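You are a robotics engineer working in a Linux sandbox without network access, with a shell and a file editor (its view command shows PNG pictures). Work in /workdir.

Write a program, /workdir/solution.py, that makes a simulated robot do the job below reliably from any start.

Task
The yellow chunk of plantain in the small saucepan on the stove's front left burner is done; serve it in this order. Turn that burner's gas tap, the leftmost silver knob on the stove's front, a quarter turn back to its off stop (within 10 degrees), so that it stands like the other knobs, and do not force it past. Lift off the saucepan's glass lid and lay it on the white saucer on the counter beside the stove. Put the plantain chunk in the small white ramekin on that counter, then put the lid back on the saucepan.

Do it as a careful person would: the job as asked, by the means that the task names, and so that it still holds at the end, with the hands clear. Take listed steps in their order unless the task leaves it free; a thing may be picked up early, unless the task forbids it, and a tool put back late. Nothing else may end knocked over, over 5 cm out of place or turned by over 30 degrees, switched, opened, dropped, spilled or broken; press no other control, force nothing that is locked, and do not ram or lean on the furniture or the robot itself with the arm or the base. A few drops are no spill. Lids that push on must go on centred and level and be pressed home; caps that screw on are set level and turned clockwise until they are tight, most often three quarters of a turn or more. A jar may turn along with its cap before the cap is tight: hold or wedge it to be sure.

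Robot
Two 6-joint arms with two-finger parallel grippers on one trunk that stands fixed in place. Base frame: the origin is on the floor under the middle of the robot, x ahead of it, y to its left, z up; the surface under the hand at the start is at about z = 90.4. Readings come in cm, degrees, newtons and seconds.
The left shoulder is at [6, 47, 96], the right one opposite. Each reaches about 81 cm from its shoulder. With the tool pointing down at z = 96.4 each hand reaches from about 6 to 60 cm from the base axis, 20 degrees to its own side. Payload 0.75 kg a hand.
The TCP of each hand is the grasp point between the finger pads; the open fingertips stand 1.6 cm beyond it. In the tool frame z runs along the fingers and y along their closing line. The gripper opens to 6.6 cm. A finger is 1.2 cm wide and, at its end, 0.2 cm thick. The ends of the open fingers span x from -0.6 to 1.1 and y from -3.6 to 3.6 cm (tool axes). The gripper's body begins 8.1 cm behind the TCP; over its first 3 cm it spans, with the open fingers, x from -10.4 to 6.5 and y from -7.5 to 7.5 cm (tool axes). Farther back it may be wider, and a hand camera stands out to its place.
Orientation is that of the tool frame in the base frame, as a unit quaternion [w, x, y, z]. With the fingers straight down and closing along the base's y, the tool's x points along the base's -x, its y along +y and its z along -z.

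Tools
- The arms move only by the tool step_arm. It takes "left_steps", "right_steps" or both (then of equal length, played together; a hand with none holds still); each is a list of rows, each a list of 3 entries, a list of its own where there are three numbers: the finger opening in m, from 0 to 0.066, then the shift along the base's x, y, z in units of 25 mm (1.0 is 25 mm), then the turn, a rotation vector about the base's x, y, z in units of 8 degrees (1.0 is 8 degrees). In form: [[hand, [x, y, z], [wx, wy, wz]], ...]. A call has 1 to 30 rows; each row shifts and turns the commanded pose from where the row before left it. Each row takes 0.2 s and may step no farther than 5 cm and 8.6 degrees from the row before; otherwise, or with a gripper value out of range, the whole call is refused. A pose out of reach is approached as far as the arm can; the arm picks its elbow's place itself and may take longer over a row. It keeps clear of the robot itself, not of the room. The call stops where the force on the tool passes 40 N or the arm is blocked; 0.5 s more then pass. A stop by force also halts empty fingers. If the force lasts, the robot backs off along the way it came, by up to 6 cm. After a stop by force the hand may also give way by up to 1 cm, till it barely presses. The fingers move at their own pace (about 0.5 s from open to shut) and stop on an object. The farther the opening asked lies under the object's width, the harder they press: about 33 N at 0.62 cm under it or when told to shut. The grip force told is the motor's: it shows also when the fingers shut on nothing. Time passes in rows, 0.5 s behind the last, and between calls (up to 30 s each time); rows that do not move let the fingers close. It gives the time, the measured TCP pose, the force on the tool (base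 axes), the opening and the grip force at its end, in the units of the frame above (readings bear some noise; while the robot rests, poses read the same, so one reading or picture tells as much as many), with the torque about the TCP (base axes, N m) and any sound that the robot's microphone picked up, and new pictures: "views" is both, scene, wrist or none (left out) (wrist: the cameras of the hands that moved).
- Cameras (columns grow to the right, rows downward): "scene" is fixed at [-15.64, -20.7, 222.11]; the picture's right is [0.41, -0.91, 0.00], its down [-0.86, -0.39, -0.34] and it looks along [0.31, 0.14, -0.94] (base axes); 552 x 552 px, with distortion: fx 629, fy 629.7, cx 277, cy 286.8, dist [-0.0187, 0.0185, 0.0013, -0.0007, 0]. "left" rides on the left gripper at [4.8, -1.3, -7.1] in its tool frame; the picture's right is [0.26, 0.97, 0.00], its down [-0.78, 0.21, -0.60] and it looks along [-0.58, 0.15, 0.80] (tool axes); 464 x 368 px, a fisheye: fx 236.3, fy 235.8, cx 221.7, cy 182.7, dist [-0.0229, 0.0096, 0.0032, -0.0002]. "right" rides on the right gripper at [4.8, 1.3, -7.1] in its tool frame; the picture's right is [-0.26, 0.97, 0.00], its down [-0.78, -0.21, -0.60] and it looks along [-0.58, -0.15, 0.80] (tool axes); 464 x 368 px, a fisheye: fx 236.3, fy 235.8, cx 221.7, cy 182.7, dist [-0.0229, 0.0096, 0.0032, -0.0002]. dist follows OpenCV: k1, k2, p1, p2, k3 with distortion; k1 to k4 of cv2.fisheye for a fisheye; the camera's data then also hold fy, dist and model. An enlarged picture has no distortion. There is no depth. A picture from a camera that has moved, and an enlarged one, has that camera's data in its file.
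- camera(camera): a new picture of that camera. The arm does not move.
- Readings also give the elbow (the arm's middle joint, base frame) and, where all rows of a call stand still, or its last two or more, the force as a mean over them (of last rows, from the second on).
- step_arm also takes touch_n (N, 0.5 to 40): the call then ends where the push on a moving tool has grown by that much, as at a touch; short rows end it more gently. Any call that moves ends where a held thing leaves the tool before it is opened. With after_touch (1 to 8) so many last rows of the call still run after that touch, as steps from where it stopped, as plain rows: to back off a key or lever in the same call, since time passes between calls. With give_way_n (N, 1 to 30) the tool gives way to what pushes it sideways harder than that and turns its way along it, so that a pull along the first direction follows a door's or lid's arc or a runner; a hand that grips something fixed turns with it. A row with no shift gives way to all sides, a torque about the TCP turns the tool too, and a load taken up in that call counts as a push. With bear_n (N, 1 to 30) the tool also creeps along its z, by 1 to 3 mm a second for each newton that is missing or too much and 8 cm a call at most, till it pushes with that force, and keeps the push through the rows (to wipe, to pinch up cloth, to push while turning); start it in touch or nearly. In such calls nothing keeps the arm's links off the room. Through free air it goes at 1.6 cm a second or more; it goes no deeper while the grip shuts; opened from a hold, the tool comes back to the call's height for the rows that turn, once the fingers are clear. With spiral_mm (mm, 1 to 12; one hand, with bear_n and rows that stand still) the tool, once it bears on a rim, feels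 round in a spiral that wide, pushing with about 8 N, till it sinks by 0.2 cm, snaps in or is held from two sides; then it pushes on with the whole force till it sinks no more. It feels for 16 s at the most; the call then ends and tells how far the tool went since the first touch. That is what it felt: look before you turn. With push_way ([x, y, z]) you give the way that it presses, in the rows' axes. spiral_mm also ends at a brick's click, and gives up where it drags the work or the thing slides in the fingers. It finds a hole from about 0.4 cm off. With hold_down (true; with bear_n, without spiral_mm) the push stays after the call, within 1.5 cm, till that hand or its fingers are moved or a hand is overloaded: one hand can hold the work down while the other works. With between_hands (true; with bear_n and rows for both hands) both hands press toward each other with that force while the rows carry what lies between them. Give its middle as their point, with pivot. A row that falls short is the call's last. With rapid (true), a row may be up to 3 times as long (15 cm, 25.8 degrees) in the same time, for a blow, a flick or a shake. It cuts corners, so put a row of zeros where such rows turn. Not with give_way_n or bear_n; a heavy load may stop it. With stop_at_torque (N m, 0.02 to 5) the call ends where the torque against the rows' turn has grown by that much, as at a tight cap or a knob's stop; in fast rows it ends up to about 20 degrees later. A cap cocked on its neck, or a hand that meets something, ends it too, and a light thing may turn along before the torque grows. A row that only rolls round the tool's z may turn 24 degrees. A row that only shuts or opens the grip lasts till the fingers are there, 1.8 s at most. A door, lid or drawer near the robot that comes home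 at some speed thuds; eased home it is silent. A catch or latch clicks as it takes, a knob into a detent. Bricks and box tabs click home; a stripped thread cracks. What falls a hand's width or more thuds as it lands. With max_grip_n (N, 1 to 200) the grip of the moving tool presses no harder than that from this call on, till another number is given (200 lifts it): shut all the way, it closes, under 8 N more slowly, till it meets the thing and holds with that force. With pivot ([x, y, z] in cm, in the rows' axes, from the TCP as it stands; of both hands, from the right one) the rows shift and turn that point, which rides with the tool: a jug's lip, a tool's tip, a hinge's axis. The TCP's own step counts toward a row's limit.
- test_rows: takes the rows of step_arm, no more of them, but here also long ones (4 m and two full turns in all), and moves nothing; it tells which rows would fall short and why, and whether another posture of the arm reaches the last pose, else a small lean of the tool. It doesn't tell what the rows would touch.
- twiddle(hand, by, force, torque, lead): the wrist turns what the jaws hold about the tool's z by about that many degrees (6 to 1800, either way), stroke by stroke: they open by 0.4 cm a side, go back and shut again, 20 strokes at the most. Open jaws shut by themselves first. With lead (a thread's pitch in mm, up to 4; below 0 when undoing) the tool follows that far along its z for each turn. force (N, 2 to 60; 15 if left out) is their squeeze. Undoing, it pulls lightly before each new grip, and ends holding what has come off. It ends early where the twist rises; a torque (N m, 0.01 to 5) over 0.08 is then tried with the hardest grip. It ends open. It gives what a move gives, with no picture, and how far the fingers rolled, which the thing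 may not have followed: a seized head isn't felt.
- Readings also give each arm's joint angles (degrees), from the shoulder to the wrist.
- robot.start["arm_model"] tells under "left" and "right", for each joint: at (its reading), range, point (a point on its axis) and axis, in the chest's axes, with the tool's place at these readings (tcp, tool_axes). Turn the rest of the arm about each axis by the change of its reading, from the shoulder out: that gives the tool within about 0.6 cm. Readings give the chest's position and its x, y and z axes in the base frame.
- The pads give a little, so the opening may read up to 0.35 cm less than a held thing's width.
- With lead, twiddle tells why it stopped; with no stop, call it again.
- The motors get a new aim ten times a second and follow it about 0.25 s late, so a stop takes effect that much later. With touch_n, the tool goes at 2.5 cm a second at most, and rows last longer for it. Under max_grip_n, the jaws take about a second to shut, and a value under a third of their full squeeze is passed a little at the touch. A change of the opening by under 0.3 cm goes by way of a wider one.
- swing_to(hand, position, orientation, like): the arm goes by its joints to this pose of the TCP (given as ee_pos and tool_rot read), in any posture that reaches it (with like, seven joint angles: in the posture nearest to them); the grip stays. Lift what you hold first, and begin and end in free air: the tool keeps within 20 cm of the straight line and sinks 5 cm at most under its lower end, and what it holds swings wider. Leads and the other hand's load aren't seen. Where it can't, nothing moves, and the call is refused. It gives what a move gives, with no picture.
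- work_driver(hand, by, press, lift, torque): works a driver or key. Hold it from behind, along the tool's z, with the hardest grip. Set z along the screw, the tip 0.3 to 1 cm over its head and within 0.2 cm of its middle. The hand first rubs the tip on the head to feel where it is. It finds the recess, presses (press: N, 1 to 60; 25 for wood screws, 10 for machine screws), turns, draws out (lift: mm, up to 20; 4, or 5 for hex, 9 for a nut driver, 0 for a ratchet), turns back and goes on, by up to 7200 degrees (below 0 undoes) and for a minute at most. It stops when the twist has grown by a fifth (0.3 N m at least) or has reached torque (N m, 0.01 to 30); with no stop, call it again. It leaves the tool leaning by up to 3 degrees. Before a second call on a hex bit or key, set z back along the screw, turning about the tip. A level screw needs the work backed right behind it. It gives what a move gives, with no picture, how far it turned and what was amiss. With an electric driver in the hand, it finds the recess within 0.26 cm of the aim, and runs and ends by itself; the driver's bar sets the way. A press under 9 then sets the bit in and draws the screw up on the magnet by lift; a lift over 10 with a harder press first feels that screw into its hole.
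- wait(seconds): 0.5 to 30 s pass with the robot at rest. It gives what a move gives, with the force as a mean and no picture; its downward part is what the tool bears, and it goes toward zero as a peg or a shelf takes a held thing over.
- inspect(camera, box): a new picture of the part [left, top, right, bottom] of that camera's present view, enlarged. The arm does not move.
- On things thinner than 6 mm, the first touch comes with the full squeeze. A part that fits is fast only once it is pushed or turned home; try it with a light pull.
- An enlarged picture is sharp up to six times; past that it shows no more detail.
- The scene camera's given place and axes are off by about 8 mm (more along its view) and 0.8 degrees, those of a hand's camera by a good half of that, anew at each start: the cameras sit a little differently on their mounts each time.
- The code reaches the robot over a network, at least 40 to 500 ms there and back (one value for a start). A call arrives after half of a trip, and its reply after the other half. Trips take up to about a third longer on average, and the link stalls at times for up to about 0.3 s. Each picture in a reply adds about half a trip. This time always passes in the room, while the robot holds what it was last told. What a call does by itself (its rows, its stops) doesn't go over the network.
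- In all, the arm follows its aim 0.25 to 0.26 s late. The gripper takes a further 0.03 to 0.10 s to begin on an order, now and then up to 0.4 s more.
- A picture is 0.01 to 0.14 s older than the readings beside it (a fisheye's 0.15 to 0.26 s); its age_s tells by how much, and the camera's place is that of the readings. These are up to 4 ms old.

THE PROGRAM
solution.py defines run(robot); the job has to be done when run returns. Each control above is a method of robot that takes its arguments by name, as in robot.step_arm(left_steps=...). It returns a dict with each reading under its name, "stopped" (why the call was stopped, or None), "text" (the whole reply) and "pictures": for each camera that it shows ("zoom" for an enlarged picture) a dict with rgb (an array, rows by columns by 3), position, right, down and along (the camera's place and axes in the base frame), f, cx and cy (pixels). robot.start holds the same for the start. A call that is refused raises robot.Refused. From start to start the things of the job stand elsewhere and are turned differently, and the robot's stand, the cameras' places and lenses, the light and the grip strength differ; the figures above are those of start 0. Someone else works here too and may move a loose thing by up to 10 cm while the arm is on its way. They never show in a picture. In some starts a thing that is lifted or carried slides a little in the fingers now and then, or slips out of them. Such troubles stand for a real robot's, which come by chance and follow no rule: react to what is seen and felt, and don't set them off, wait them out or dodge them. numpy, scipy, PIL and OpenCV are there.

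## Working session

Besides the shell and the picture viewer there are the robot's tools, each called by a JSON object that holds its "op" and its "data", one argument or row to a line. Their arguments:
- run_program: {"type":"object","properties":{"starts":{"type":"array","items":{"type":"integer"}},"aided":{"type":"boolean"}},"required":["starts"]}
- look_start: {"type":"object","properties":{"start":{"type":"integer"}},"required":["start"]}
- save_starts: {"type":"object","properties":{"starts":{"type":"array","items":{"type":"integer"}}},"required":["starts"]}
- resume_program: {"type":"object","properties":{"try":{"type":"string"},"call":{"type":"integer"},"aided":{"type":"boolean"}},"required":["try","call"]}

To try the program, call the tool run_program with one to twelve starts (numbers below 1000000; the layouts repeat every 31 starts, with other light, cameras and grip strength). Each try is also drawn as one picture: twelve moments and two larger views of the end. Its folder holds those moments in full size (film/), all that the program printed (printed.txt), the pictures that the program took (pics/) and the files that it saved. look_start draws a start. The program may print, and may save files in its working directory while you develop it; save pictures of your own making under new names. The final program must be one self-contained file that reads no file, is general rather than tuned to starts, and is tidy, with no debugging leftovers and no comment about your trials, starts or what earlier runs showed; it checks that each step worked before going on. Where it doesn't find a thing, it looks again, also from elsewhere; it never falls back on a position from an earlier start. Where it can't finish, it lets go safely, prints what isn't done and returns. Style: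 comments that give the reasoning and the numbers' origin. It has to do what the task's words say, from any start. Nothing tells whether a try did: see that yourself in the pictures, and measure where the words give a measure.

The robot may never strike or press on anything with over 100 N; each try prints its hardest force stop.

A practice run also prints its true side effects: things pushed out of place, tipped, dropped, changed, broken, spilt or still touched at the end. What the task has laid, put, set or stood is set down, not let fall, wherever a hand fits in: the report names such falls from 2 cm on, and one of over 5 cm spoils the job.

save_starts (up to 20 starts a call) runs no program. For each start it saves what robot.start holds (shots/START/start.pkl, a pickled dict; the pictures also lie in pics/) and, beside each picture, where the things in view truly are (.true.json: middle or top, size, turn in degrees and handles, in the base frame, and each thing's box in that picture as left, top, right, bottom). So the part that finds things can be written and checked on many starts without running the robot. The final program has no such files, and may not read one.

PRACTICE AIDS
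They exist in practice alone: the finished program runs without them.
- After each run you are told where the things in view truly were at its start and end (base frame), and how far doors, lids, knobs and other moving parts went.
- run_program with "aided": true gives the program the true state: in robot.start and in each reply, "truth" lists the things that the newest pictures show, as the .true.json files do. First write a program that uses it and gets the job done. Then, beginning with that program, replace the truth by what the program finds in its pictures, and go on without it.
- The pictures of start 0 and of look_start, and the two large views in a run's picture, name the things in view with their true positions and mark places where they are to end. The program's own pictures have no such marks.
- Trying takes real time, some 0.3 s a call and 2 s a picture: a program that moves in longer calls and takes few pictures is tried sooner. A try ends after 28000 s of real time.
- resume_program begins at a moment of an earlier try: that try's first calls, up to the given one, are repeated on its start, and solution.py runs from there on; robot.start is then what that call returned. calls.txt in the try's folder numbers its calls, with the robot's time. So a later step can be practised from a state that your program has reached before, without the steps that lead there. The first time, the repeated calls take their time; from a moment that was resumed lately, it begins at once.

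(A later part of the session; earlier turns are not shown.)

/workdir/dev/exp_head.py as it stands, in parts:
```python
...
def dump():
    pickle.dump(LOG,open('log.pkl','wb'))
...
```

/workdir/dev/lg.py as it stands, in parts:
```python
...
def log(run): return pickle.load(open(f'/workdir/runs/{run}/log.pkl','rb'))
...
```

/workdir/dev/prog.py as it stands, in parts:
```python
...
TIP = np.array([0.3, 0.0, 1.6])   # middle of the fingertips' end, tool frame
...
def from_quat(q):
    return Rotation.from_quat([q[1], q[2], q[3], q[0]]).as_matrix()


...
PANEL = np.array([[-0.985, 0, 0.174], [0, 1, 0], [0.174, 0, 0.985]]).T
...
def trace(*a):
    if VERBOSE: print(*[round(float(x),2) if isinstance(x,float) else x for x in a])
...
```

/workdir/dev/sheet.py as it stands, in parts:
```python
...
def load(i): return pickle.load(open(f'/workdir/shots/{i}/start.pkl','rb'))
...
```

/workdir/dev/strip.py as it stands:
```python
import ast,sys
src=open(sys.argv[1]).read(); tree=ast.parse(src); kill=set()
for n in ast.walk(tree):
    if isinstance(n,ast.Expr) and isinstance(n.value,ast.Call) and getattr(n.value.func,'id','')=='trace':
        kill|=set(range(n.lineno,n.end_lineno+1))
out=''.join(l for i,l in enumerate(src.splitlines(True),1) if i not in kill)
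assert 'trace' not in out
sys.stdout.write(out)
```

```bash
cd /workdir && for s in 1010 1014 1016; do echo == $s; cat runs/034_start$s/printed.txt; done; awk '{printf "%s:%s%s ", $1,$2,($4=="camera"?"c":""); if(NF>4){printf "[%s] ", $0}}' runs/034_start1016/calls.txt; echo; ls runs/034_start1016/pics | grep png | tr '\n' ' '; echo; cat dev/sheet.py; cat dev/build.sh; cat dev/rec.py; ls dev
```

```text
== 1010
== 1014
== 1016
1:0.9c 2:3.2 3:4.5 4:7.0 5:9.6 6:10.2c 7:12.6 8:13.1c 9:15.7 10:17.6 11:18.1c 12:19.7 13:20.9 14:22.1 15:22.6c 16:25.1 17:26.2 18:29.1 19:30.4 20:33.0 21:35.9 22:37.0 23:37.5c 24:39.7 25:41.2 26:42.3 27:42.8c 28:44.5 29:45.6 30:46.1c 31:48.5 32:49.7 33:52.5 34:53.9 35:56.5 36:59.3 37:60.4 38:60.9c 39:62.9 40:65.9 41:66.4c 42:68.1 43:68.6c 44:71.1 45:72.2 46:74.7 47:79.0 48:80.4 49:82.5 50:84.9 51:87.9 52:89.4 53:89.9c 54:92.2 55:94.9 56:96.1 57:98.5 58:99.0c 59:100.0c 60:102.2 61:104.4 62:106.6 63:107.7 64:108.1c 65:111.8 66:112.2c 67:115.6 68:116.1c 69:119.8 70:121.7 71:124.1 72:125.5 73:126.0c 74:127.6 75:129.9 76:132.3 77:134.7 78:135.8 79:136.3c 80:138.9 81:139.3c 82:141.8 83:142.3c 84:144.8 85:145.3c 86:147.7 87:149.9 88:152.2 89:154.4 90:156.3 91:158.3 92:158.8c 93:161.7 94:164.2 95:166.6 96:169.0 97:170.2 98:170.7c 99:171.5c 100:174.4 101:174.8c 102:177.7 103:178.2c 104:180.6 105:182.7 106:184.9 107:188.7 108:189.9 109:191.2 110:193.4 111:196.0 112:198.4 113:200.6 114:201.8 115:202.3c 116:204.2 117:204.6c 118:207.2 119:207.7c 120:210.2 121:211.5 122:213.6 123:214.7 124:217.3 125:219.6 126:221.5 127:223.5 128:223.9c 129:226.1 130:228.6 131:230.9 132:232.1 133:232.6c 134:236.2 135:236.8c 136:240.5 137:241.0c 138:245.0 139:246.8 140:249.6 141:250.1c 142:254.7 143:257.3 144:258.6 145:261.0 146:263.3 147:265.7 148:266.9 149:267.4c 150:269.9 151:270.3c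 152:272.8 153:273.3c 154:275.9 155:276.5c 156:278.8 157:281.1 158:283.6 159:285.8 160:287.2 161:289.2 162:289.6c 163:292.1 164:294.9 
000_left.png 000_right.png 000_scene.png 001_scene.png 007_right.png 010_right.png 013_right.png 018_right.png 029_right.png 034_right.png 037_right.png 048_right.png 052_right.png 054_right.png 067_right.png 074_scene.png 075_scene.png 081_right.png 083_right.png 086_right.png 092_right.png 100_right.png 102_right.png 105_right.png 107_right.png 116_right.png 123_right.png 124_right.png 126_right.png 128_right.png 143_right.png 145_right.png 147_right.png 158_right.png 163_right.png 166_right.png 168_right.png 173_right.png 182_right.png 184_right.png 186_right.png 188_right.png 196_right.png 
import pickle,sys,numpy as np,cv2
def load(i): return pickle.load(open(f'/workdir/shots/{i}/start.pkl','rb'))
def sheet(ims,cols):
    h=max(i.shape[0] for i in ims); w=max(i.shape[1] for i in ims)
    rows=(len(ims)+cols-1)//cols
    o=np.zeros((rows*h,cols*w,3),np.uint8)
    for k,i in enumerate(ims):
        o[k//cols*h:k//cols*h+i.shape[0],k%cols*w:k%cols*w+i.shape[1]]=i
    return o
def save(p,im): cv2.imwrite(p,im[...,::-1])
if __name__=='__main__':
    cam=sys.argv[1]; ims=[]
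    for i in sys.argv[3:]:
        im=load(i)['pictures'][cam]['rgb'].copy(); cv2.putText(im,i,(5,20),0,0.7,(255,255,0),2); ims.append(im)
    save(sys.argv[2],sheet(ims,3))
#!/bin/bash
cd /workdir; cat src/*.py > dev/prog.py
if [ "$1" = dev ]; then cat dev/prog.py $2 dev/rec.py > solution.py; else python3 dev/strip.py dev/prog.py > solution.py; fi
printf '\ndef trace(*a):\n    if VERBOSE: print(*[round(float(x),2) if isinstance(x,float) else x for x in a])\nVERBOSE=True\nnp.set_printoptions(precision=2, suppress=True, linewidth=200)\n' >> dev/prog.py
python3 -m py_compile solution.py

import pickle as _pickle, sys as _sys, traceback as _tb, builtins as _b
np.set_printoptions(precision=2, suppress=True, linewidth=200)
_LOG=[]; _TXT=[]
def trace(*a):
    s=' '.join(('%.2f'%x if isinstance(x,float) else str(x)) for x in a)
    _TXT.append('#%d '%(len(_LOG)-1)+s)
class _Rec:
    def __init__(s,r): s._r=r; s.start=r.start; s.Refused=r.Refused; _LOG.append(('start',{},r.start,''))
    def __getattr__(s,n):
        f=getattr(s._r,n)
        def g(**k):
            who='>'.join(x.name for x in _tb.extract_stack()[:-1] if x.filename==_tb.extract_stack()[-1].filename and x.name not in('run','_run','<module>'))
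            r=f(**k); _LOG.append((n,k,r,who))
            if r.get('stopped'): trace('STOP',r['stopped'],who)
            for l in r['text'].split('\n'):
                if 'sound' in l or 'heard' in l: trace('SOUND',l)
            return r
        return g
_run=run
_VIEWS=[]
_vi=View.__init__
def _vinit(s,p): _vi(s,p); _VIEWS.append((len(_LOG)-1,s))
View.__init__=_vinit
def run(robot):
    try: _run(_Rec(robot))
    except Exception:
        trace('EXC',_tb.format_exc()); raise
    finally:
        open('trace.txt','w').write('\n'.join(_TXT)+'\n')
        _pickle.dump(_LOG,open('log.pkl','wb'))
        _pickle.dump([(i,{k:x for k,x in v.__dict__.items() if k not in('rgb','smooth','grey','log','channels')}) for i,v in _VIEWS],open('views.pkl','wb'))
a.png
b.png
build.sh
cal_lid.py
core.py
draw.py
ed.py
exp_head.py
fault.py
final_a.py
finger0.py
finger1.py
geo.py
knob1.py
lg.py
mkfault.py
only_tap.py
prog.py
rec.py
rv.py
saucer_step_033.png
saucer_step_033b.png
scores.py
see_hand.py
sheet.py
showlog.py
src_012
src_027
strip.py
sum.py
t1.py
t10.py
t11.py
t12.py
t13.py
t14.py
t15.py
t16.py
t17.py
t18.py
t19.py
t2.py
t20.py
t21.py
t22.py
t23.py
t24.py
t25.py
t26.py
t3.py
t4.py
t5.py
t6.py
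t7.py
t8.py
t9.py
t_scene.py
t_wrist.py
x_probe.py
x_probe2.py
```

View /workdir/runs/034_start1016/film.png

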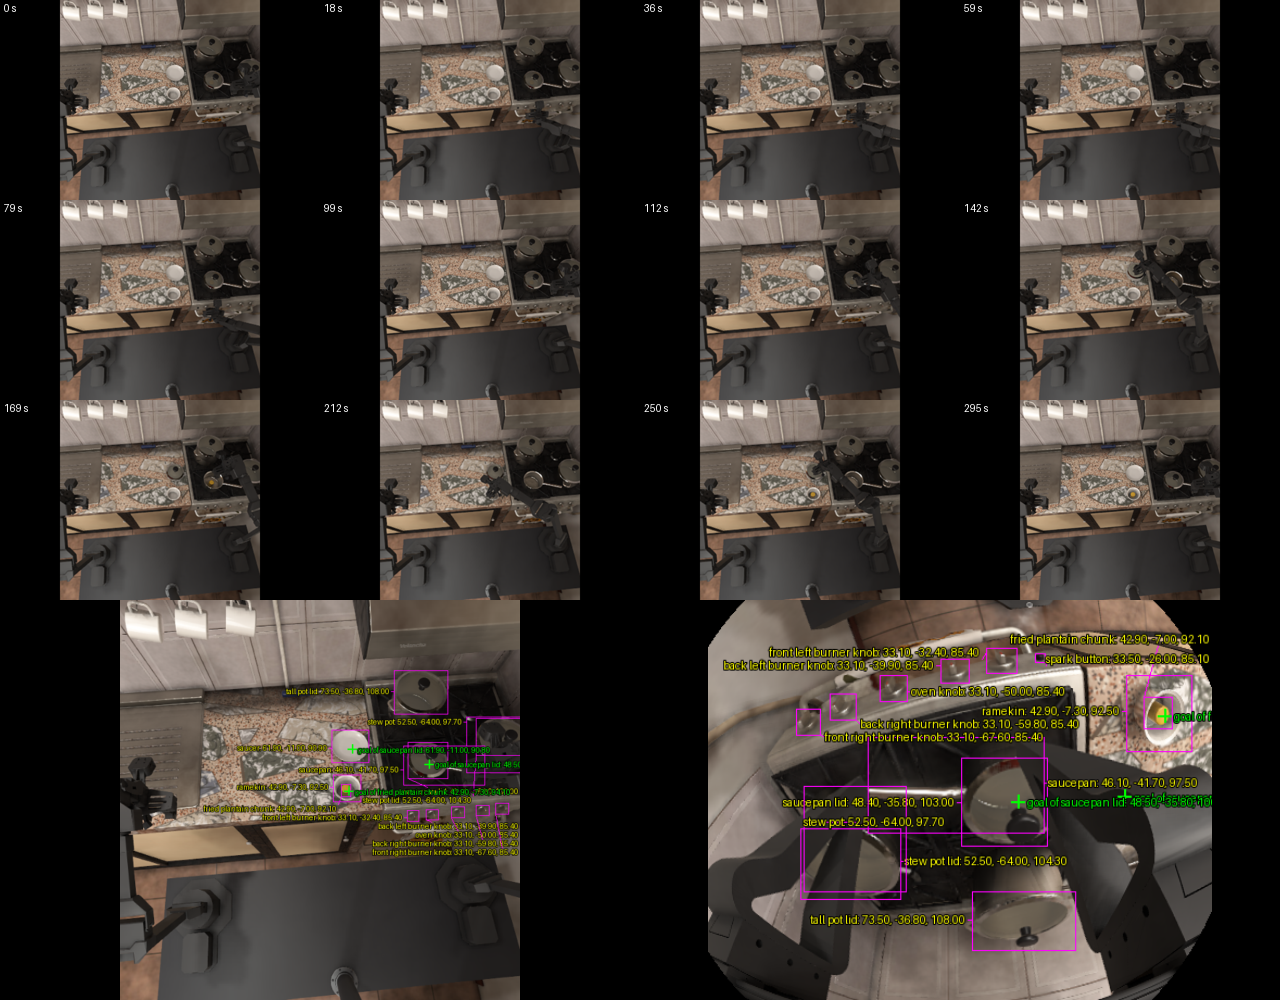

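```bash
cd /workdir && dev/build.sh dev && cat dev/sum.py dev/lg.py dev/t26.py dev/ed.py
```

```text
# summary of aided runs: truth of the tap per call, and key trace lines
import sys,glob,os,re,pickle,numpy as np
for d in sorted(glob.glob(f'/workdir/runs/{sys.argv[1]}_start*'),key=os.path.getmtime):
    print('==',os.path.basename(d),open(d+'/printed.txt').read().strip()[:300])
    L=pickle.load(open(d+'/log.pkl','rb')); seq=[]
    for i,(n,k,r,who) in enumerate(L):
        t=[t for t in (r.get('truth') or []) if t['name']=='front left burner knob']
        if t and (not seq or abs(seq[-1][1]-t[0]['now'])>0.5): seq.append((i,t[0]['now'],'>'.join(w for w in who.split('>') if w in('tip_tap','twist_tap','grip','close_in'))))
    print(' tap:',' '.join(f'{i}:{a:.0f}({w})' for i,a,w in seq))
    pat=sys.argv[2] if len(sys.argv)>2 else 'SETBACK|STOP|SOUND|EXC|laid|served|at chunk|at ramekin|fallen|FAULT'
    for l in open(d+'/trace.txt'):
        if re.search(pat,l): print(' ',l.rstrip()[:170])
import sys,pickle; sys.path.insert(0,'/workdir/dev')
import numpy as np,cv2,glob
from sheet import sheet,save
np.set_printoptions(precision=2,suppress=True,linewidth=200)
def log(run): return pickle.load(open(f'/workdir/runs/{run}/log.pkl','rb'))
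def rows(run,a=0,b=999):
    for i,(n,k,r,who) in enumerate(log(run)):
        if not a<=i<=b or n not in('step_arm',): continue
        h='right' if 'right_steps' in k else 'left';S=k[h+'_steps'];d=np.sum([s[1] for s in S],0)*2.5;w=np.sum([s[2] for s in S],0)*8
        print(i,h[0],'>'.join(who.split('>')[-4:-1]).replace('>shift','').replace('>play',''),'d',d,'w%.0f'%np.linalg.norm(w),'p',r[h+'_ee_pos'],'F',r[h+'_wrist_force'],'g',r[h+'_grip_width'],r[h+'_grasp_force'],(r['stopped'] or '')[:60])
def pics(run,idx=None,cols=4,scale=1.0,out='/workdir/dev/a.png'):
    ims=[]
    for i,(n,k,r,who) in enumerate(log(run)):
        if idx and i not in idx: continue
        for c,p in (r.get('pictures') or {}).items():
            im=cv2.resize(p['rgb'],None,fx=scale,fy=scale,interpolation=cv2.INTER_AREA);cv2.putText(im,f'{i} '+'>'.join(who.split('>')[-3:-1]),(5,15),0,0.45,(255,255,0),1);ims.append(im)
    save(out,sheet(ims,cols))
if __name__=='__main__':
    if sys.argv[1]=='rows': rows(sys.argv[2],*map(int,sys.argv[3:]))
    else: pics(sys.argv[2],[int(x) for x in sys.argv[5:]],int(sys.argv[3]),float(sys.argv[4]))
# final seat of the lid on the pan: truth against what the program saw
from t4 import *
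import glob,os
rows=[]
for d in sorted(sum([glob.glob(f'/workdir/runs/{p}_start*') for p in sys.argv[1:]],[])):
    L=pickle.load(open(d+'/log.pkl','rb')); t0=tr(L,0,'saucepan lid'); T=open(d+'/trace.txt').read()
    for m in re.finditer(r'#\d+ over seat \[(.*?)\]\n#(\d+) on seat \[(.*?)\]\n(?:.*\n)*?#(\d+) laid (\w+) \[(.*?)\] \[(.*?)\]',T):
        if m[5]!='saucepan': continue
        i=int(m[2]); t=tr(L,int(m[4]),'saucepan lid'); c=np.array(t0['centre'])
        rows.append((t['foot_top_z'][1],os.path.basename(d),'over',np.array(tr(L,i-1,'saucepan lid')['centre'])-c,'on',np.array(tr(L,i,'saucepan lid')['centre'])-c,'end',np.array(t['centre'])-c,t['foot_top_z'],t.get('tilt'),'saw',m[6],'|',m[7]))
rows.sort(key=lambda r:-norm(r[7]))
for r in rows[:8]: print(*r[1:])
print(len(rows), t.keys())
O=np.array([r[3][:2] for r in rows]); print('over: mean',O.mean(0),'sd',O.std(0)); O=np.array([r[5][:2] for r in rows]); print('on: mean',O.mean(0),'sd',O.std(0))
class Ed:
    def __init__(s,p): s.p='/workdir/'+p; s.s=open(s.p).read()
    def rep(s,a,b,n=1):
        assert s.s.count(a)==n,(a,s.s.count(a)); s.s=s.s.replace(a,b); open(s.p,'w').write(s.s)
```

{"op": "run_program", "data": {
  "starts": [1016,1014,1010],
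  "aided": true
}}

```text
start 1016: the program ran to its end; ended at 297 s after 169 calls; force stops 1, the hardest at 59 N; side effects: none; picture: runs/035_start1016/film.png
truly, at the start (base frame, cm): front left burner knob middle [33.1, -32.4, 85.4], turned to 90.0 degrees (shut 0.0, open 160.0); saucepan lid middle [48.5, -35.8, 103.0], turned -90.0 degrees; saucer middle [61.9, -11.1, 90.9], turned -128.0 degrees; fried plantain chunk middle [48.5, -35.8, 95.3], turned -90.0 degrees; ramekin middle [42.9, -7.3, 92.5], turned -57.0 degrees; saucepan middle [46.1, -41.7, 97.5], turned -112.0 degrees; back left burner knob middle [33.1, -39.9, 85.4], turned to 0.0 degrees (shut 0.0, open 160.0); oven knob middle [33.1, -50.0, 85.4], turned to 0.0 degrees (shut 0.0, open 210.0); stew pot lid middle [52.5, -64.0, 104.3], turned -90.0 degrees; spark button middle [33.5, -26.0, 85.1], slid to -0.0 (shut 0.0, open 0.4); back right burner knob middle [33.1, -59.8, 85.4], turned to 0.0 degrees (shut 0.0, open 160.0); stew pot middle [52.5, -64.0, 97.7], turned -30.0 degrees; front right burner knob middle [33.1, -67.6, 85.4], turned to 0.0 degrees (shut 0.0, open 160.0); tall pot lid middle [73.5, -36.8, 108.0], turned -90.0 degrees
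truly, at the end (base frame, cm): front left burner knob middle [33.1, -32.4, 85.4], turned to -0.0 degrees (shut 0.0, open 160.0); saucepan lid middle [48.5, -35.7, 103.0], turned -92.0 degrees; saucer middle [62.1, -11.0, 90.9], turned -127.0 degrees; fried plantain chunk middle [42.7, -7.1, 92.1], turned -54.0 degrees; ramekin middle [42.9, -7.3, 92.5], turned -57.0 degrees; saucepan middle [46.1, -41.7, 97.5], turned -112.0 degrees; back left burner knob middle [33.1, -39.9, 85.4], turned to 0.0 degrees (shut 0.0, open 160.0); oven knob middle [33.1, -50.0, 85.4], turned to 0.0 degrees (shut 0.0, open 210.0); stew pot lid middle [52.5, -64.0, 104.3], turned -90.0 degrees; spark button middle [33.5, -26.0, 85.1], slid to -0.0 (shut 0.0, open 0.4); back right burner knob middle [33.1, -59.8, 85.4], turned to 0.0 degrees (shut 0.0, open 160.0); stew pot middle [52.5, -64.0, 97.7], turned -30.0 degrees; front right burner knob middle [33.1, -67.6, 85.4], turned to 0.0 degrees (shut 0.0, open 160.0); tall pot lid middle [73.5, -36.8, 108.0], turned -90.0 degrees
truly, parts that move: front left burner knob turns from 0 (shut) to 160 (open) degrees: 90 at the start, -0 to 90 on the way, -0 at the end; back left burner knob turns from 0 (shut) to 160 (open) degrees: 0 at the start, 0 to 0 on the way, 0 at the end; oven knob turns from 0 (shut) to 210 (open) degrees: 0 at the start, 0 to 0 on the way, 0 at the end; spark button slides from 0 (shut) to 4 (open) mm: -0 at the start, -0 to -0 on the way, -0 at the end; back right burner knob turns from 0 (shut) to 160 (open) degrees: 0 at the start, 0 to 0 on the way, 0 at the end; front right burner knob turns from 0 (shut) to 160 (open) degrees: 0 at the start, 0 to 0 on the way, 0 at the end; oven door turns from 0 (shut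) to 88 (open) degrees: -0 at the start, -0 to -0 on the way, -0 at the end; hood fan turns from 0 (shut) to 360 (open) degrees: 0 at the start, 0 to 0 on the way, 0 at the end

start 1014: the program ran to its end; ended at 411 s after 265 calls; force stops 0; side effects: none; picture: runs/035_start1014/film.png
truly, at the start (base frame, cm): front left burner knob middle [38.1, -17.4, 85.4], turned to 90.0 degrees (shut 0.0, open 160.0); saucepan lid middle [53.5, -20.8, 103.0], turned -90.0 degrees; saucer middle [63.8, 14.4, 90.9], turned -105.0 degrees; fried plantain chunk middle [53.5, -20.8, 95.3], turned -90.0 degrees; ramekin middle [47.4, 6.7, 92.5], turned 75.0 degrees; saucepan middle [51.1, -26.7, 97.5], turned -112.0 degrees; back left burner knob middle [38.1, -24.9, 85.4], turned to 0.0 degrees (shut 0.0, open 160.0); spark button middle [38.5, -11.0, 85.1], slid to -0.0 (shut 0.0, open 0.4); oven knob middle [38.1, -35.0, 85.4], turned to 0.0 degrees (shut 0.0, open 210.0); back right burner knob middle [38.1, -44.8, 85.4], turned to 0.0 degrees (shut 0.0, open 160.0); stew pot lid middle [57.5, -49.0, 104.3], turned -90.0 degrees
truly, at the end (base frame, cm): front left burner knob middle [38.1, -17.4, 85.4], turned to -0.0 degrees (shut 0.0, open 160.0); saucepan lid middle [53.6, -20.8, 103.0], turned -92.0 degrees; saucer middle [63.8, 14.4, 90.9], turned -105.0 degrees; fried plantain chunk middle [48.4, 8.0, 92.1], turned -63.0 degrees; ramekin middle [47.4, 6.7, 92.5], turned 75.0 degrees; saucepan middle [51.1, -26.7, 97.5], turned -112.0 degrees; back left burner knob middle [38.1, -24.9, 85.4], turned to 0.0 degrees (shut 0.0, open 160.0); spark button middle [38.5, -11.0, 85.1], slid to -0.0 (shut 0.0, open 0.4); oven knob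 middle [38.1, -35.0, 85.4], turned to 0.0 degrees (shut 0.0, open 210.0); back right burner knob middle [38.1, -44.8, 85.4], turned to 0.0 degrees (shut 0.0, open 160.0); stew pot lid middle [57.5, -49.0, 104.3], turned -90.0 degrees
truly, parts that move: front left burner knob turns from 0 (shut) to 160 (open) degrees: 90 at the start, -0 to 90 on the way, -0 at the end; back left burner knob turns from 0 (shut) to 160 (open) degrees: 0 at the start, 0 to 0 on the way, 0 at the end; spark button slides from 0 (shut) to 4 (open) mm: -0 at the start, -0 to -0 on the way, -0 at the end; oven knob turns from 0 (shut) to 210 (open) degrees: 0 at the start, 0 to 0 on the way, 0 at the end; back right burner knob turns from 0 (shut) to 160 (open) degrees: 0 at the start, 0 to 0 on the way, 0 at the end; front right burner knob turns from 0 (shut) to 160 (open) degrees: 0 at the start, 0 to 0 on the way, 0 at the end; oven door turns from 0 (shut) to 88 (open) degrees: -0 at the start, -0 to -0 on the way, -0 at the end; hood fan turns from 0 (shut) to 360 (open) degrees: 0 at the start, 0 to 0 on the way, 0 at the end

start 1010: the program ran to its end; ended at 372 s after 225 calls; force stops 0; side effects: none; picture: runs/035_start1010/film.png
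truly, at the start (base frame, cm): front left burner knob middle [38.1, -17.4, 85.4], turned to 90.0 degrees (shut 0.0, open 160.0); saucepan lid middle [53.5, -20.8, 103.0], turned -90.0 degrees; saucer middle [60.6, 14.4, 90.9], turned 88.0 degrees; fried plantain chunk middle [53.5, -20.8, 95.3], turned -90.0 degrees; ramekin middle [45.4, 2.1, 92.5], turned 93.0 degrees; saucepan middle [51.1, -26.7, 97.5], turned -112.0 degrees; back left burner knob middle [38.1, -24.9, 85.4], turned to 0.0 degrees (shut 0.0, open 160.0); spark button middle [38.5, -11.0, 85.1], slid to -0.0 (shut 0.0, open 0.4); oven knob middle [38.1, -35.0, 85.4], turned to 0.0 degrees (shut 0.0, open 210.0); gas valve middle [30.0, -60.8, 116.8], turned to -0.0 degrees (shut 0.0, open 90.0); back right burner knob middle [38.1, -44.8, 85.4], turned to 0.0 degrees (shut 0.0, open 160.0); stew pot lid middle [57.5, -49.0, 104.3], turned -90.0 degrees
truly, at the end (base frame, cm): front left burner knob middle [38.1, -17.4, 85.4], turned to -0.0 degrees (shut 0.0, open 160.0); saucepan lid middle [53.5, -20.6, 103.0], turned -90.0 degrees; saucer middle [60.6, 14.3, 90.9], turned 88.0 degrees; fried plantain chunk middle [46.1, 3.4, 92.1], turned -68.0 degrees; ramekin middle [45.4, 2.1, 92.5], turned 93.0 degrees; saucepan middle [51.1, -26.7, 97.5], turned -112.0 degrees; back left burner knob middle [38.1, -24.9, 85.4], turned to 0.0 degrees (shut 0.0, open 160.0); spark button middle [38.5, -11.0, 85.1], slid to -0.0 (shut 0.0, open 0.4); oven knob middle [38.1, -35.0, 85.4], turned to 0.0 degrees (shut 0.0, open 210.0); gas valve middle [30.0, -60.8, 116.8], turned to -0.0 degrees (shut 0.0, open 90.0); back right burner knob middle [38.1, -44.8, 85.4], turned to 0.0 degrees (shut 0.0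, open 160.0); stew pot lid middle [57.5, -49.0, 104.3], turned -90.0 degrees
truly, parts that move: front left burner knob turns from 0 (shut) to 160 (open) degrees: 90 at the start, -0 to 90 on the way, -0 at the end; back left burner knob turns from 0 (shut) to 160 (open) degrees: 0 at the start, 0 to 0 on the way, 0 at the end; spark button slides from 0 (shut) to 4 (open) mm: -0 at the start, -0 to -0 on the way, -0 at the end; oven knob turns from 0 (shut) to 210 (open) degrees: 0 at the start, 0 to 0 on the way, 0 at the end; gas valve turns from 0 (shut) to 90 (open) degrees: -0 at the start, -0 to -0 on the way, -0 at the end; back right burner knob turns from 0 (shut) to 160 (open) degrees: 0 at the start, 0 to 0 on the way, 0 at the end; front right burner knob turns from 0 (shut) to 160 (open) degrees: 0 at the start, 0 to 0 on the way, 0 at the end; oven door turns from 0 (shut) to 88 (open) degrees: -0 at the start, -0 to -0 on the way, -0 at the end
```

```bash
cd /workdir && dev/build.sh && md5sum solution.py dev/final_a.py && python3 dev/sum.py 035
```

```text
15a0407b8fd44806704d67328b3718a5  solution.py
15a0407b8fd44806704d67328b3718a5  dev/final_a.py
== 035_start1016 
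 tap: 0:90() 35:25(tip_tap) 36:21(tip_tap) 51:-0(twist_tap)
  #18 STOP stopped in row 10 (right hand): the force on the tool passed its limit at 59 N (the readings are from after the stop); the commanded pose is now the measured one
  #96 laid saucer [0.42 0.21 0.06] [-0.81 -0.41]
  #110 at chunk [0.1  0.05 0.07] 0.70 4.00
  #127 at ramekin [-0.02  0.1   0.09] [ 0.07  0.07 -2.45] 4.00
  #132 served [ 0.01  0.31 -1.8 ]
  #167 laid saucepan [ 0.07  0.08 -0.11] [-0.62  0.01]
== 035_start1010 
 tap: 0:90() 17:15(tip_tap) 32:16(twist_tap>grip) 33:-0(twist_tap)
  #78 laid ramekin [ 0.03  0.17 -0.15] [-0.61  0.24]
  #114 laid saucer [ 0.19 -0.17 -0.02] [-0.48  0.41]
  #129 at chunk [-0.07  0.16 -0.  ] 0.68 4.00
  #144 at ramekin [ 0.   -0.04 -0.18] [ 0.39  0.49 -1.95] 25.00
  #149 served [ 0.61  1.48 -1.8 ]
  #189 laid ramekin [-0.08 -0.07 -0.37] [-0.22  0.23]
  #223 laid saucepan [-0.12  0.22  0.1 ] [0.12 0.35]
== 035_start1014 
 tap: 0:90() 15:35(tip_tap) 30:-0(twist_tap)
  #80 laid ramekin [0.42 0.01 0.28] [0.24 0.18]
  #103 SETBACK the saucer is out of reach with this grip
  #121 laid ramekin [ 0.27  0.04 -0.28] [-1.28 -0.3 ]
  #151 laid saucer [ 0.3   0.02 -0.06] [-1.01 -0.58]
  #167 at chunk [ 0.09 -0.04  0.09] 0.39 6.00
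  #183 at ramekin [0.1  0.05 0.01] [ 0.56  0.73 -1.25] 37.00
  #188 served [ 0.75  0.97 -1.8 ]
  #227 laid ramekin [ 0.28 -0.07 -0.19] [-0.8  0.6]
  #263 laid saucepan [ 0.28 -0.23 -0.01] [-0.97  0.12]
```

```bash
cd /workdir && python3 dev/lg.py rows 035_start1016 8 66; sed -n 1,45p runs/035_start1016/trace.txt | cut -c1-170
```

```text
9 r turn_off_tap>tip_tap>grip d [0. 0. 0.] w0 p [26.61, -32.85, 92.89] F [-0.8, -1.0, 3.7] g 0.0 17.2 
10 r reach_tap>go d [ 2.6  -0.95 -1.89] w1 p [29.21, -33.9, 91.14] F [-1.6, 2.3, 7.9] g 0.0 16.9 
12 r reach_tap>go d [ 1.12  0.19 -1.38] w1 p [29.99, -34.05, 89.29] F [-8.2, -5.7, 2.4] g 0.0 17.1 
13 r reach_tap>go d [0.34 0.34 0.47] w1 p [30.23, -33.96, 89.4] F [-6.5, -3.4, -2.4] g 0.0 16.7 
14 r reach_tap>go d [0.1  0.25 0.36] w0 p [30.36, -33.66, 89.69] F [-0.4, -3.9, -8.4] g 0.0 16.9 
16 r reach_tap>close_in d [ 1.18 -0.07 -1.32] w0 p [31.59, -33.69, 88.78] F [-10.7, -7.1, 1.4] g 0.0 16.7 
17 r reach_tap>close_in d [-0.04 -0.03 -0.35] w0 p [31.74, -33.55, 88.77] F [-5.5, -2.9, 4.0] g 0.0 17.0 
18 r turn_off_tap>tip_tap d [-0.49 -0.05 -2.66] w0 p [31.83, -33.65, 87.9] F [-6.3, -6.0, -1.1] g 0.0 0.0 stopped in row 10 (right hand): the force on the tool passed
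19 r turn_off_tap>tip_tap d [-0.24 -0.4   0.35] w0 p [31.7, -33.9, 87.96] F [3.9, 6.9, -6.6] g 0.0 0.1 
20 r turn_off_tap>tip_tap d [-3.35 -0.02  3.71] w0 p [28.45, -33.69, 91.79] F [9.1, 7.9, -4.7] g 0.0 0.1 
21 r close_tap>turn_off_tap>grip d [0. 0. 0.] w0 p [28.4, -33.7, 91.8] F [1.6, -2.0, -0.6] g 6.58 0.0 
22 r turn_off_tap>go d [-0.34  1.4  -1.15] w4 p [27.87, -32.89, 90.67] F [-5.9, -10.5, -1.2] g 6.58 0.1 
24 r turn_off_tap>tip_tap>grip d [0. 0. 0.] w0 p [27.85, -32.72, 90.66] F [-6.1, -8.3, 0.3] g 0.0 17.1 
25 r reach_tap>go d [ 1.46 -1.09  0.41] w0 p [29.18, -33.89, 90.68] F [-3.1, -1.9, -7.5] g 0.0 17.2 
26 r reach_tap>go d [0.13 0.08 0.39] w1 p [29.26, -33.73, 90.93] F [0.4, 0.7, -11.3] g 0.0 17.2 
28 r reach_tap>go d [ 1.12  0.01 -1.16] w1 p [30.47, -33.63, 90.44] F [-8.6, -5.4, 2.1] g 0.0 17.9 
29 r reach_tap>go d [-0.09 -0.09 -0.67] w1 p [30.62, -33.53, 90.02] F [-3.8, -1.5, 4.4] g 0.0 17.3 
30 r reach_tap>go d [-0.24 -0.19 -0.25] w1 p [30.63, -33.49, 89.92] F [2.8, 0.0, 3.9] g 0.0 17.8 
31 r reach_tap>go d [-0.25 -0.23 -0.15] w1 p [30.37, -33.71, 89.71] F [3.8, 0.8, 4.5] g 0.0 17.5 
33 r reach_tap>close_in d [ 1.19 -0.01 -1.33] w0 p [31.3, -33.93, 88.3] F [-4.9, -0.5, 5.4] g 0.0 17.8 
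34 r reach_tap>close_in d [0.26 0.21 0.08] w0 p [31.33, -34.03, 88.13] F [-9.8, -6.6, 0.9] g 0.0 17.5 
35 r turn_off_tap>tip_tap d [-0.07  0.44 -2.01] w0 p [31.54, -33.42, 86.46] F [-7.4, -1.5, 10.4] g 0.0 17.4 
36 r turn_off_tap>tip_tap d [-0.24 -0.4   0.35] w0 p [31.33, -33.59, 86.26] F [7.6, 9.7, -6.6] g 0.0 17.2 
37 r turn_off_tap>tip_tap d [-3.17  0.07  3.87] w0 p [28.21, -33.55, 90.19] F [9.5, 8.8, -4.9] g 0.0 17.4 
38 r close_tap>turn_off_tap>grip d [0. 0. 0.] w0 p [28.17, -33.59, 90.21] F [2.4, -2.6, -0.7] g 6.62 0.2 
39 r turn_off_tap>go d [-0.1   1.3   0.45] w1 p [27.92, -32.73, 90.56] F [-1.8, -8.0, -4.7] g 6.62 0.0 
41 r turn_off_tap>twist_tap>grip d [0. 0. 0.] w0 p [27.91, -32.56, 90.63] F [-4.1, -8.8, -3.9] g 3.37 0.0 
42 r reach_tap>go d [ 1.15  1.76 -0.53] w21 p [29.09, -30.85, 90.25] F [-3.5, -12.1, 0.5] g 3.37 0.0 
44 r reach_tap>go d [ 1.06 -0.36 -1.41] w0 p [30.2, -30.87, 89.16] F [-3.1, -4.5, 2.2] g 3.37 0.1 
45 r reach_tap>go d [-0.05 -0.34 -0.32] w0 p [30.26, -30.95, 88.98] F [-0.2, 3.6, 6.7] g 3.37 0.1 
46 r reach_tap>go d [-0.11 -0.26 -0.14] w0 p [30.14, -31.33, 88.62] F [1.3, 6.9, 2.2] g 3.37 0.1 
48 r reach_tap>close_in d [ 1.17 -0.25 -1.07] w0 p [31.15, -31.81, 87.45] F [-4.9, -3.5, 4.9] g 3.37 0.1 
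49 r reach_tap>close_in d [0.16 0.23 0.1 ] w0 p [31.25, -31.82, 87.49] F [-8.1, -8.2, 2.3] g 3.37 0.0 
50 r turn_off_tap>twist_tap>grip d [0. 0. 0.] w0 p [31.26, -31.62, 87.39] F [-5.8, -9.8, 1.7] g 0.9 14.6 
51 r turn_off_tap>twist_tap d [0. 0. 0.] w29 p [31.38, -32.43, 87.42] F [1.7, 9.3, -1.6] g 1.07 13.4 
52 r turn_off_tap>twist_tap d [-0.49  0.    0.09] w0 p [31.32, -32.43, 87.45] F [24.1, 11.8, -8.6] g 1.08 13.7 
53 r turn_off_tap>twist_tap>grip d [0. 0. 0.] w0 p [31.33, -32.41, 87.47] F [-1.7, 1.8, 1.7] g 2.96 0.1 
54 r turn_off_tap>twist_tap d [-3.2  -0.41  3.82] w0 p [27.94, -32.82, 91.4] F [10.1, 9.0, -4.0] g 2.96 0.0 
55 r close_tap>turn_off_tap>grip d [0. 0. 0.] w0 p [27.91, -32.72, 91.42] F [2.1, -0.7, 0.3] g 6.56 0.1 
56 r turn_off_tap>go d [ 0.15  0.37 -0.81] w8 p [27.77, -32.8, 90.6] F [-5.0, -10.7, -2.4] g 6.56 0.0 
58 r turn_off_tap>go d [-4.19  0.41  5.41] w1 p [23.79, -32.41, 95.57] F [3.1, 0.5, -10.8] g 6.56 0.0 
59 r turn_off_tap>go d [ 0.    0.   16.43] w15 p [23.66, -32.25, 112.24] F [-5.4, -5.7, -11.1] g 6.56 0.2 
60 r park>go d [0.   0.   0.76] w0 p [23.69, -32.24, 113.01] F [-4.6, -6.4, -11.5] g 6.56 0.0 
61 r park>go d [ 7.65 -8.49  4.  ] w26 p [31.41, -40.47, 117.04] F [-11.9, -2.1, -13.0] g 6.56 0.1 
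64 r move_lid>take_lid>grip d [0. 0. 0.] w0 p [31.45, -40.49, 117.15] F [-7.9, -1.8, -9.8] g 6.56 0.1 
65 r travel>go d [ 5.55  1.58 -2.1 ] w20 p [37.5, -38.9, 114.62] F [12.5, 3.5, 11.4] g 6.56 0.0 
66 r travel>go d [ 5.04  1.57 -1.68] w21 p [42.4, -37.12, 112.71] F [12.1, 4.5, 9.1] g 6.56 0.0 
#0 mount right [0.34 1.41 2.29] [ 0.19 -5.06  4.18] 0.50
#0 mount left [-0.4   0.2  -0.03] [ 0.    0.42 -0.6 ] 1.00
#1 sight lid 18.00 [ 49.86 -34.96 104.96] lean [-0.75  0.46] 0.57 moved [ 1.86 -3.96  0.01]
#6 mount right [ 0.41  0.45 -0.48] [ 0.49  0.6  -0.13] 0.58
#6 tap [ 34.3  -33.08  85.14  -0.39   0.03  -1.05  89.8 ] 0.07 3 3
#8 mount right [ 0.44  0.56 -0.3 ] [0.01 0.08 0.31] 0.96
#8 tap [ 33.76 -32.37  85.04   0.16   0.5    0.3   88.87] 0.29 4 3
#11 tap [ 33.78 -32.28  85.1    0.25  -0.22   0.61  89.37] 0.13 3 4
#15 tap [ 33.84 -32.3   85.09   0.02  -0.24  -0.12  89.56] 0.07 4 5
#18 STOP stopped in row 10 (right hand): the force on the tool passed its limit at 59 N (the readings are from after the stop); the commanded pose is now the measured one
#23 tap [ 33.86 -32.38  85.1   -0.31  -0.13  -0.01  88.98] 0.82 3 2
#27 tap [ 33.83 -32.29  85.11   0.3    0.01   0.08  89.34] 0.04 3 2
#32 tap [ 33.85 -32.29  85.1    0.06  -0.06  -0.02  89.19] 0.01 3 3
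#40 tap [ 33.87 -32.37  85.07   0.03   0.03   0.03  20.86] 0.08 3 2
#43 tap [ 33.86 -32.39  85.04  -0.27  -0.14  -0.17  20.72] 0.04 4 2
#47 tap [ 33.85 -32.35  85.05   0.33  -0.55  -0.06  20.87] 0.13 2 2
#49 there True [-0.06 -0.24 -0.06] 3.37
#52 twist 1.08
#57 tap [ 33.86 -32.39  85.08  -0.45   0.12   0.16   0.48] 0.07 3 1
#62 sight saucer 28.00 [ 61.45 -11.08  91.72] lean [-1.39  0.37] 0.69 moved [13.09 -5.29  0.02]
#63 sight ramekin 28.00 [42.52 -7.51 94.87] lean [-0.87  0.28] 0.62 moved [-5.84 -1.72  0.02]
#63 plan right saucer [(37, 'right'), (49.2, 'right'), (inf, 'left'), (inf, 'left')]
#68 sight lid 3.00 [ 48.54 -35.82 105.22] lean [-1.18  0.21] 0.55 moved [ 0.18 -0.03  0.26]
#70 sight lid 3.00 [ 48.43 -35.78 105.14] lean [ 0.11 -0.23] 0.54 moved [0.05 0.01 0.04]
#72 sight lid 3.00 [ 48.42 -35.78 105.13] lean [0.22 0.04] 0.41 moved [-0.02  0.03 -0.01]
#77 held [-0.32 -0.02 -0.23] lean [0.8  0.08] 0.38 3.86
#83 held [-0.32 -0.04 -0.2 ] lean [ 0.17 -0.08] 0.42 3.86
#83 sight saucer 3.00 [ 61.9  -11.15  91.65] lean [-0.47  0.1 ] 0.50 moved [ 0.45 -0.07 -0.07]
#85 held [-0.33 -0.03 -0.21] lean [-0.52 -0.06] 0.42 3.86
#85 sight saucer 0.80 [ 61.99 -11.11  91.68] lean [-0.48 -0.03] 0.50 moved [0.1  0.04 0.03]
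#87 held [-0.32 -0.05 -0.21] lean [ 0.26 -0.  ] 0.38 3.86
#87 sight saucer 0.80 [ 61.92 -11.08  91.63] lean [-0.38  0.41] 0.44 moved [-0.03  0.05 -0.04]
#89 held [-0.32 -0.05 -0.2 ] lean [0.42 0.14] 0.40 3.86
#90 over seat [0.31 0.12 0.08]
#91 on seat [0.41 0.15 0.06]
#96 sight lid 3.00 [ 62.36 -10.89  96.11] lean [-0.81 -0.41] 0.56 moved [0.02 0.06 0.  ]
#96 laid saucer [0.42 0.21 0.06] [-0.81 -0.41]
#103 sight saucepan 3.00 [ 48.42 -35.78 101.19] lean [-0.25  0.24] 0.66 moved [-0.01 -0.   -0.05]
#104 patch [ 48.41 -35.73  96.74] 8.82 1.16
#104 chunk [ 48.41 -35.73  95.44] [-0.    0.05 -5.75] (4, 0, 0)
#106 patch [ 48.43 -35.75  96.74] 8.63 1.20
#106 chunk [ 48.43 -35.75  95.44] [ 0.02  0.03 -5.75] (4, 0, 0)
#108 patch [ 48.4  -35.71  96.74] 8.38 1.14
#108 chunk [ 48.4  -35.71  95.44] [-0.01  0.07 -5.75] (4, 0, 0)
#110 at chunk [0.1  0.05 0.07] 0.70 4.00
```

```bash
cd /workdir && cat > dev/t27.py <<'E'
# tip strokes: fingertip place in panel axes before / after, and what the tap did
import sys,glob,os,re,pickle,numpy as np
sys.path.insert(0,'/workdir/dev')
from prog import PANEL,TIP,from_quat
np.set_printoptions(precision=2,suppress=True,linewidth=200,sign=' ',floatmode='fixed')
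rows=[]
for d in sorted(sum([glob.glob(f'/workdir/runs/{p}_start*') for p in sys.argv[1:]],[])):
    if not os.path.exists(d+'/log.pkl'): continue
    L=pickle.load(open(d+'/log.pkl','rb')); T=open(d+'/trace.txt').read()
    taps=[(int(m[1]),np.array(m[2].split(),float)) for m in re.finditer(r'#(\d+) tap \[(.*?)\]',T)]
    for i,(n,k,r,who) in enumerate(L):
        if n!='step_arm' or not who.endswith('tip_tap>shift>play'): continue
        dz=sum(s[1][2] for s in k['right_steps'])*2.5
        if dz>-1: continue
        piv=[t for j,t in taps if j<i][-1]; nxt=[t for j,t in taps if j>i]
        tip=lambda r:(np.array(r['right_ee_pos'])+from_quat(r['right_tool_rot'])@TIP-piv[:3])@PANEL
        rows.append((tip(L[i-1][2])[0],os.path.basename(d),tip(L[i-1][2]),tip(r),nxt[0][6] if nxt else -1,np.array(L[i-1][2]['right_wrist_force']),np.array(r['right_wrist_force']),bool(r['stopped'])))
rows.sort(key=lambda r:r[0])
for r in rows[:12]+rows[-8:]: print(r[1].ljust(14),r[2],r[3],'%3.0f'%r[4],r[5].round(0),r[6].round(0),'STOP' if r[7] else '')
A=np.array([np.r_[r[2],r[3],r[4]] for r in rows]); print(len(A),'mean',A.mean(0),'sd',A.std(0))
F=np.array([r[6]-r[5] for r in rows]); print('dF mean',F.mean(0),'max',F.max(0),'min',F.min(0))
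print('angle>50',[(r[1],r[2],r[3],round(r[4])) for r in rows if r[4]>50]); print('stops',[r[1] for r in rows if r[7]])
pickle.dump(rows,open('/tmp/strokes.pkl','wb'))
E
python3 dev/t27.py 014 015 016 017 02? 030 031 032 035; python3 dev/lg.py pics 035_start1016 2 1.6 15 32
```

```text
031_start139   [ 1.60 -1.30  2.08] [ 1.48 -1.21 -0.42]  37 [-7.00 -4.00  4.00] [-0.00 -1.00  5.00] 
023_start25    [ 1.65 -1.45  1.49] [ 1.53 -1.39 -0.54]  33 [-1.00  3.00  6.00] [-1.00  3.00  8.00] 
035_start1016  [ 1.66 -1.23  2.02] [ 1.38 -1.32  1.21]  89 [-6.00 -3.00  4.00] [-6.00 -6.00 -1.00] STOP
029_start129   [ 1.66 -1.54  1.48] [ 1.41 -1.15 -0.17]  32 [-7.00 -7.00  4.00] [ 1.00  1.00  8.00] 
014_start17    [ 1.67 -1.56  1.53] [ 1.59 -1.53 -0.61]  28 [-2.00  2.00  8.00] [ 1.00  2.00  7.00] 
023_start50    [ 1.68 -1.51  1.44] [ 1.67 -1.12 -0.38]  26 [-0.00 -4.00  2.00] [ 0.00  1.00  6.00] 
028_start133   [ 1.69 -1.30  1.56] [ 1.51 -1.42 -0.62]  26 [-2.00  0.00  6.00] [ 0.00  2.00  7.00] 
029_start127   [ 1.70 -1.41  1.50] [ 1.56 -1.25 -0.62]  23 [-2.00  2.00  6.00] [ 1.00  1.00  6.00] 
029_start132   [ 1.71 -1.43  1.52] [ 1.51 -1.43 -0.64]  37 [-2.00  4.00  7.00] [ 2.00  2.00  6.00] 
031_start149   [ 1.71 -1.48  1.33] [ 1.69 -1.14 -0.30]  29 [ 0.00 -1.00  2.00] [ 0.00 -2.00  4.00] 
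027_start113   [ 1.72 -1.63  1.42] [ 1.47 -1.15 -0.40]  24 [ -6.00 -11.00   3.00] [-2.00 -5.00  6.00] 
035_start1010  [ 1.73 -1.54  1.55] [ 1.34 -1.09 -0.11]  15 [-9.00 -9.00  2.00] [-0.00  0.00  9.00] 
014_start18    [ 1.86 -1.42  1.70] [ 1.38 -1.19 -0.14]  14 [-7.00 -8.00  4.00] [ 1.00  2.00  6.00] 
029_start126   [ 1.87 -1.67  1.22] [ 1.50 -1.47 -0.35]  34 [ -4.00 -11.00   0.00] [-2.00 -8.00  6.00] 
031_start148   [ 1.87 -1.56  1.30] [ 1.53 -1.06 -0.16]  27 [-4.00 -8.00  1.00] [ 2.00  1.00  6.00] 
029_start130   [ 1.87 -1.52  1.49] [ 1.34 -1.13 -0.03]  16 [-7.00 -8.00  4.00] [-3.00 -4.00 17.00] 
028_start153   [ 1.87 -1.49  1.52] [ 1.38 -1.08 -0.01]  31 [ -8.00 -10.00   4.00] [ 0.00  3.00  8.00] 
029_start184   [ 1.88 -1.48  1.44] [ 1.43 -1.09 -0.20]  16 [ -8.00 -10.00   1.00] [ 1.00  2.00  7.00] 
027_start120   [ 1.91 -1.49  1.51] [ 1.53 -1.36 -0.67]  23 [-1.00  1.00  6.00] [ 0.00  1.00  7.00] 
035_start1016  [ 1.99 -1.76  1.27] [ 1.49 -1.14 -0.33]  21 [-10.00  -7.00   1.00] [-7.00 -2.00 10.00] 
51 mean [ 1.78 -1.49  1.51  1.50 -1.24 -0.36 26.51] sd [  0.07   0.11   0.16   0.10   0.15   0.32  11.97]
dF mean [ 3.58  4.04  3.84] max [ 12.20  12.60  13.30] min [-3.80 -3.20 -5.10]
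angle>50 [('035_start1016', array([ 1.66, -1.23,  2.02]), array([ 1.38, -1.32,  1.21]), 89)]
stops ['035_start1016']
```

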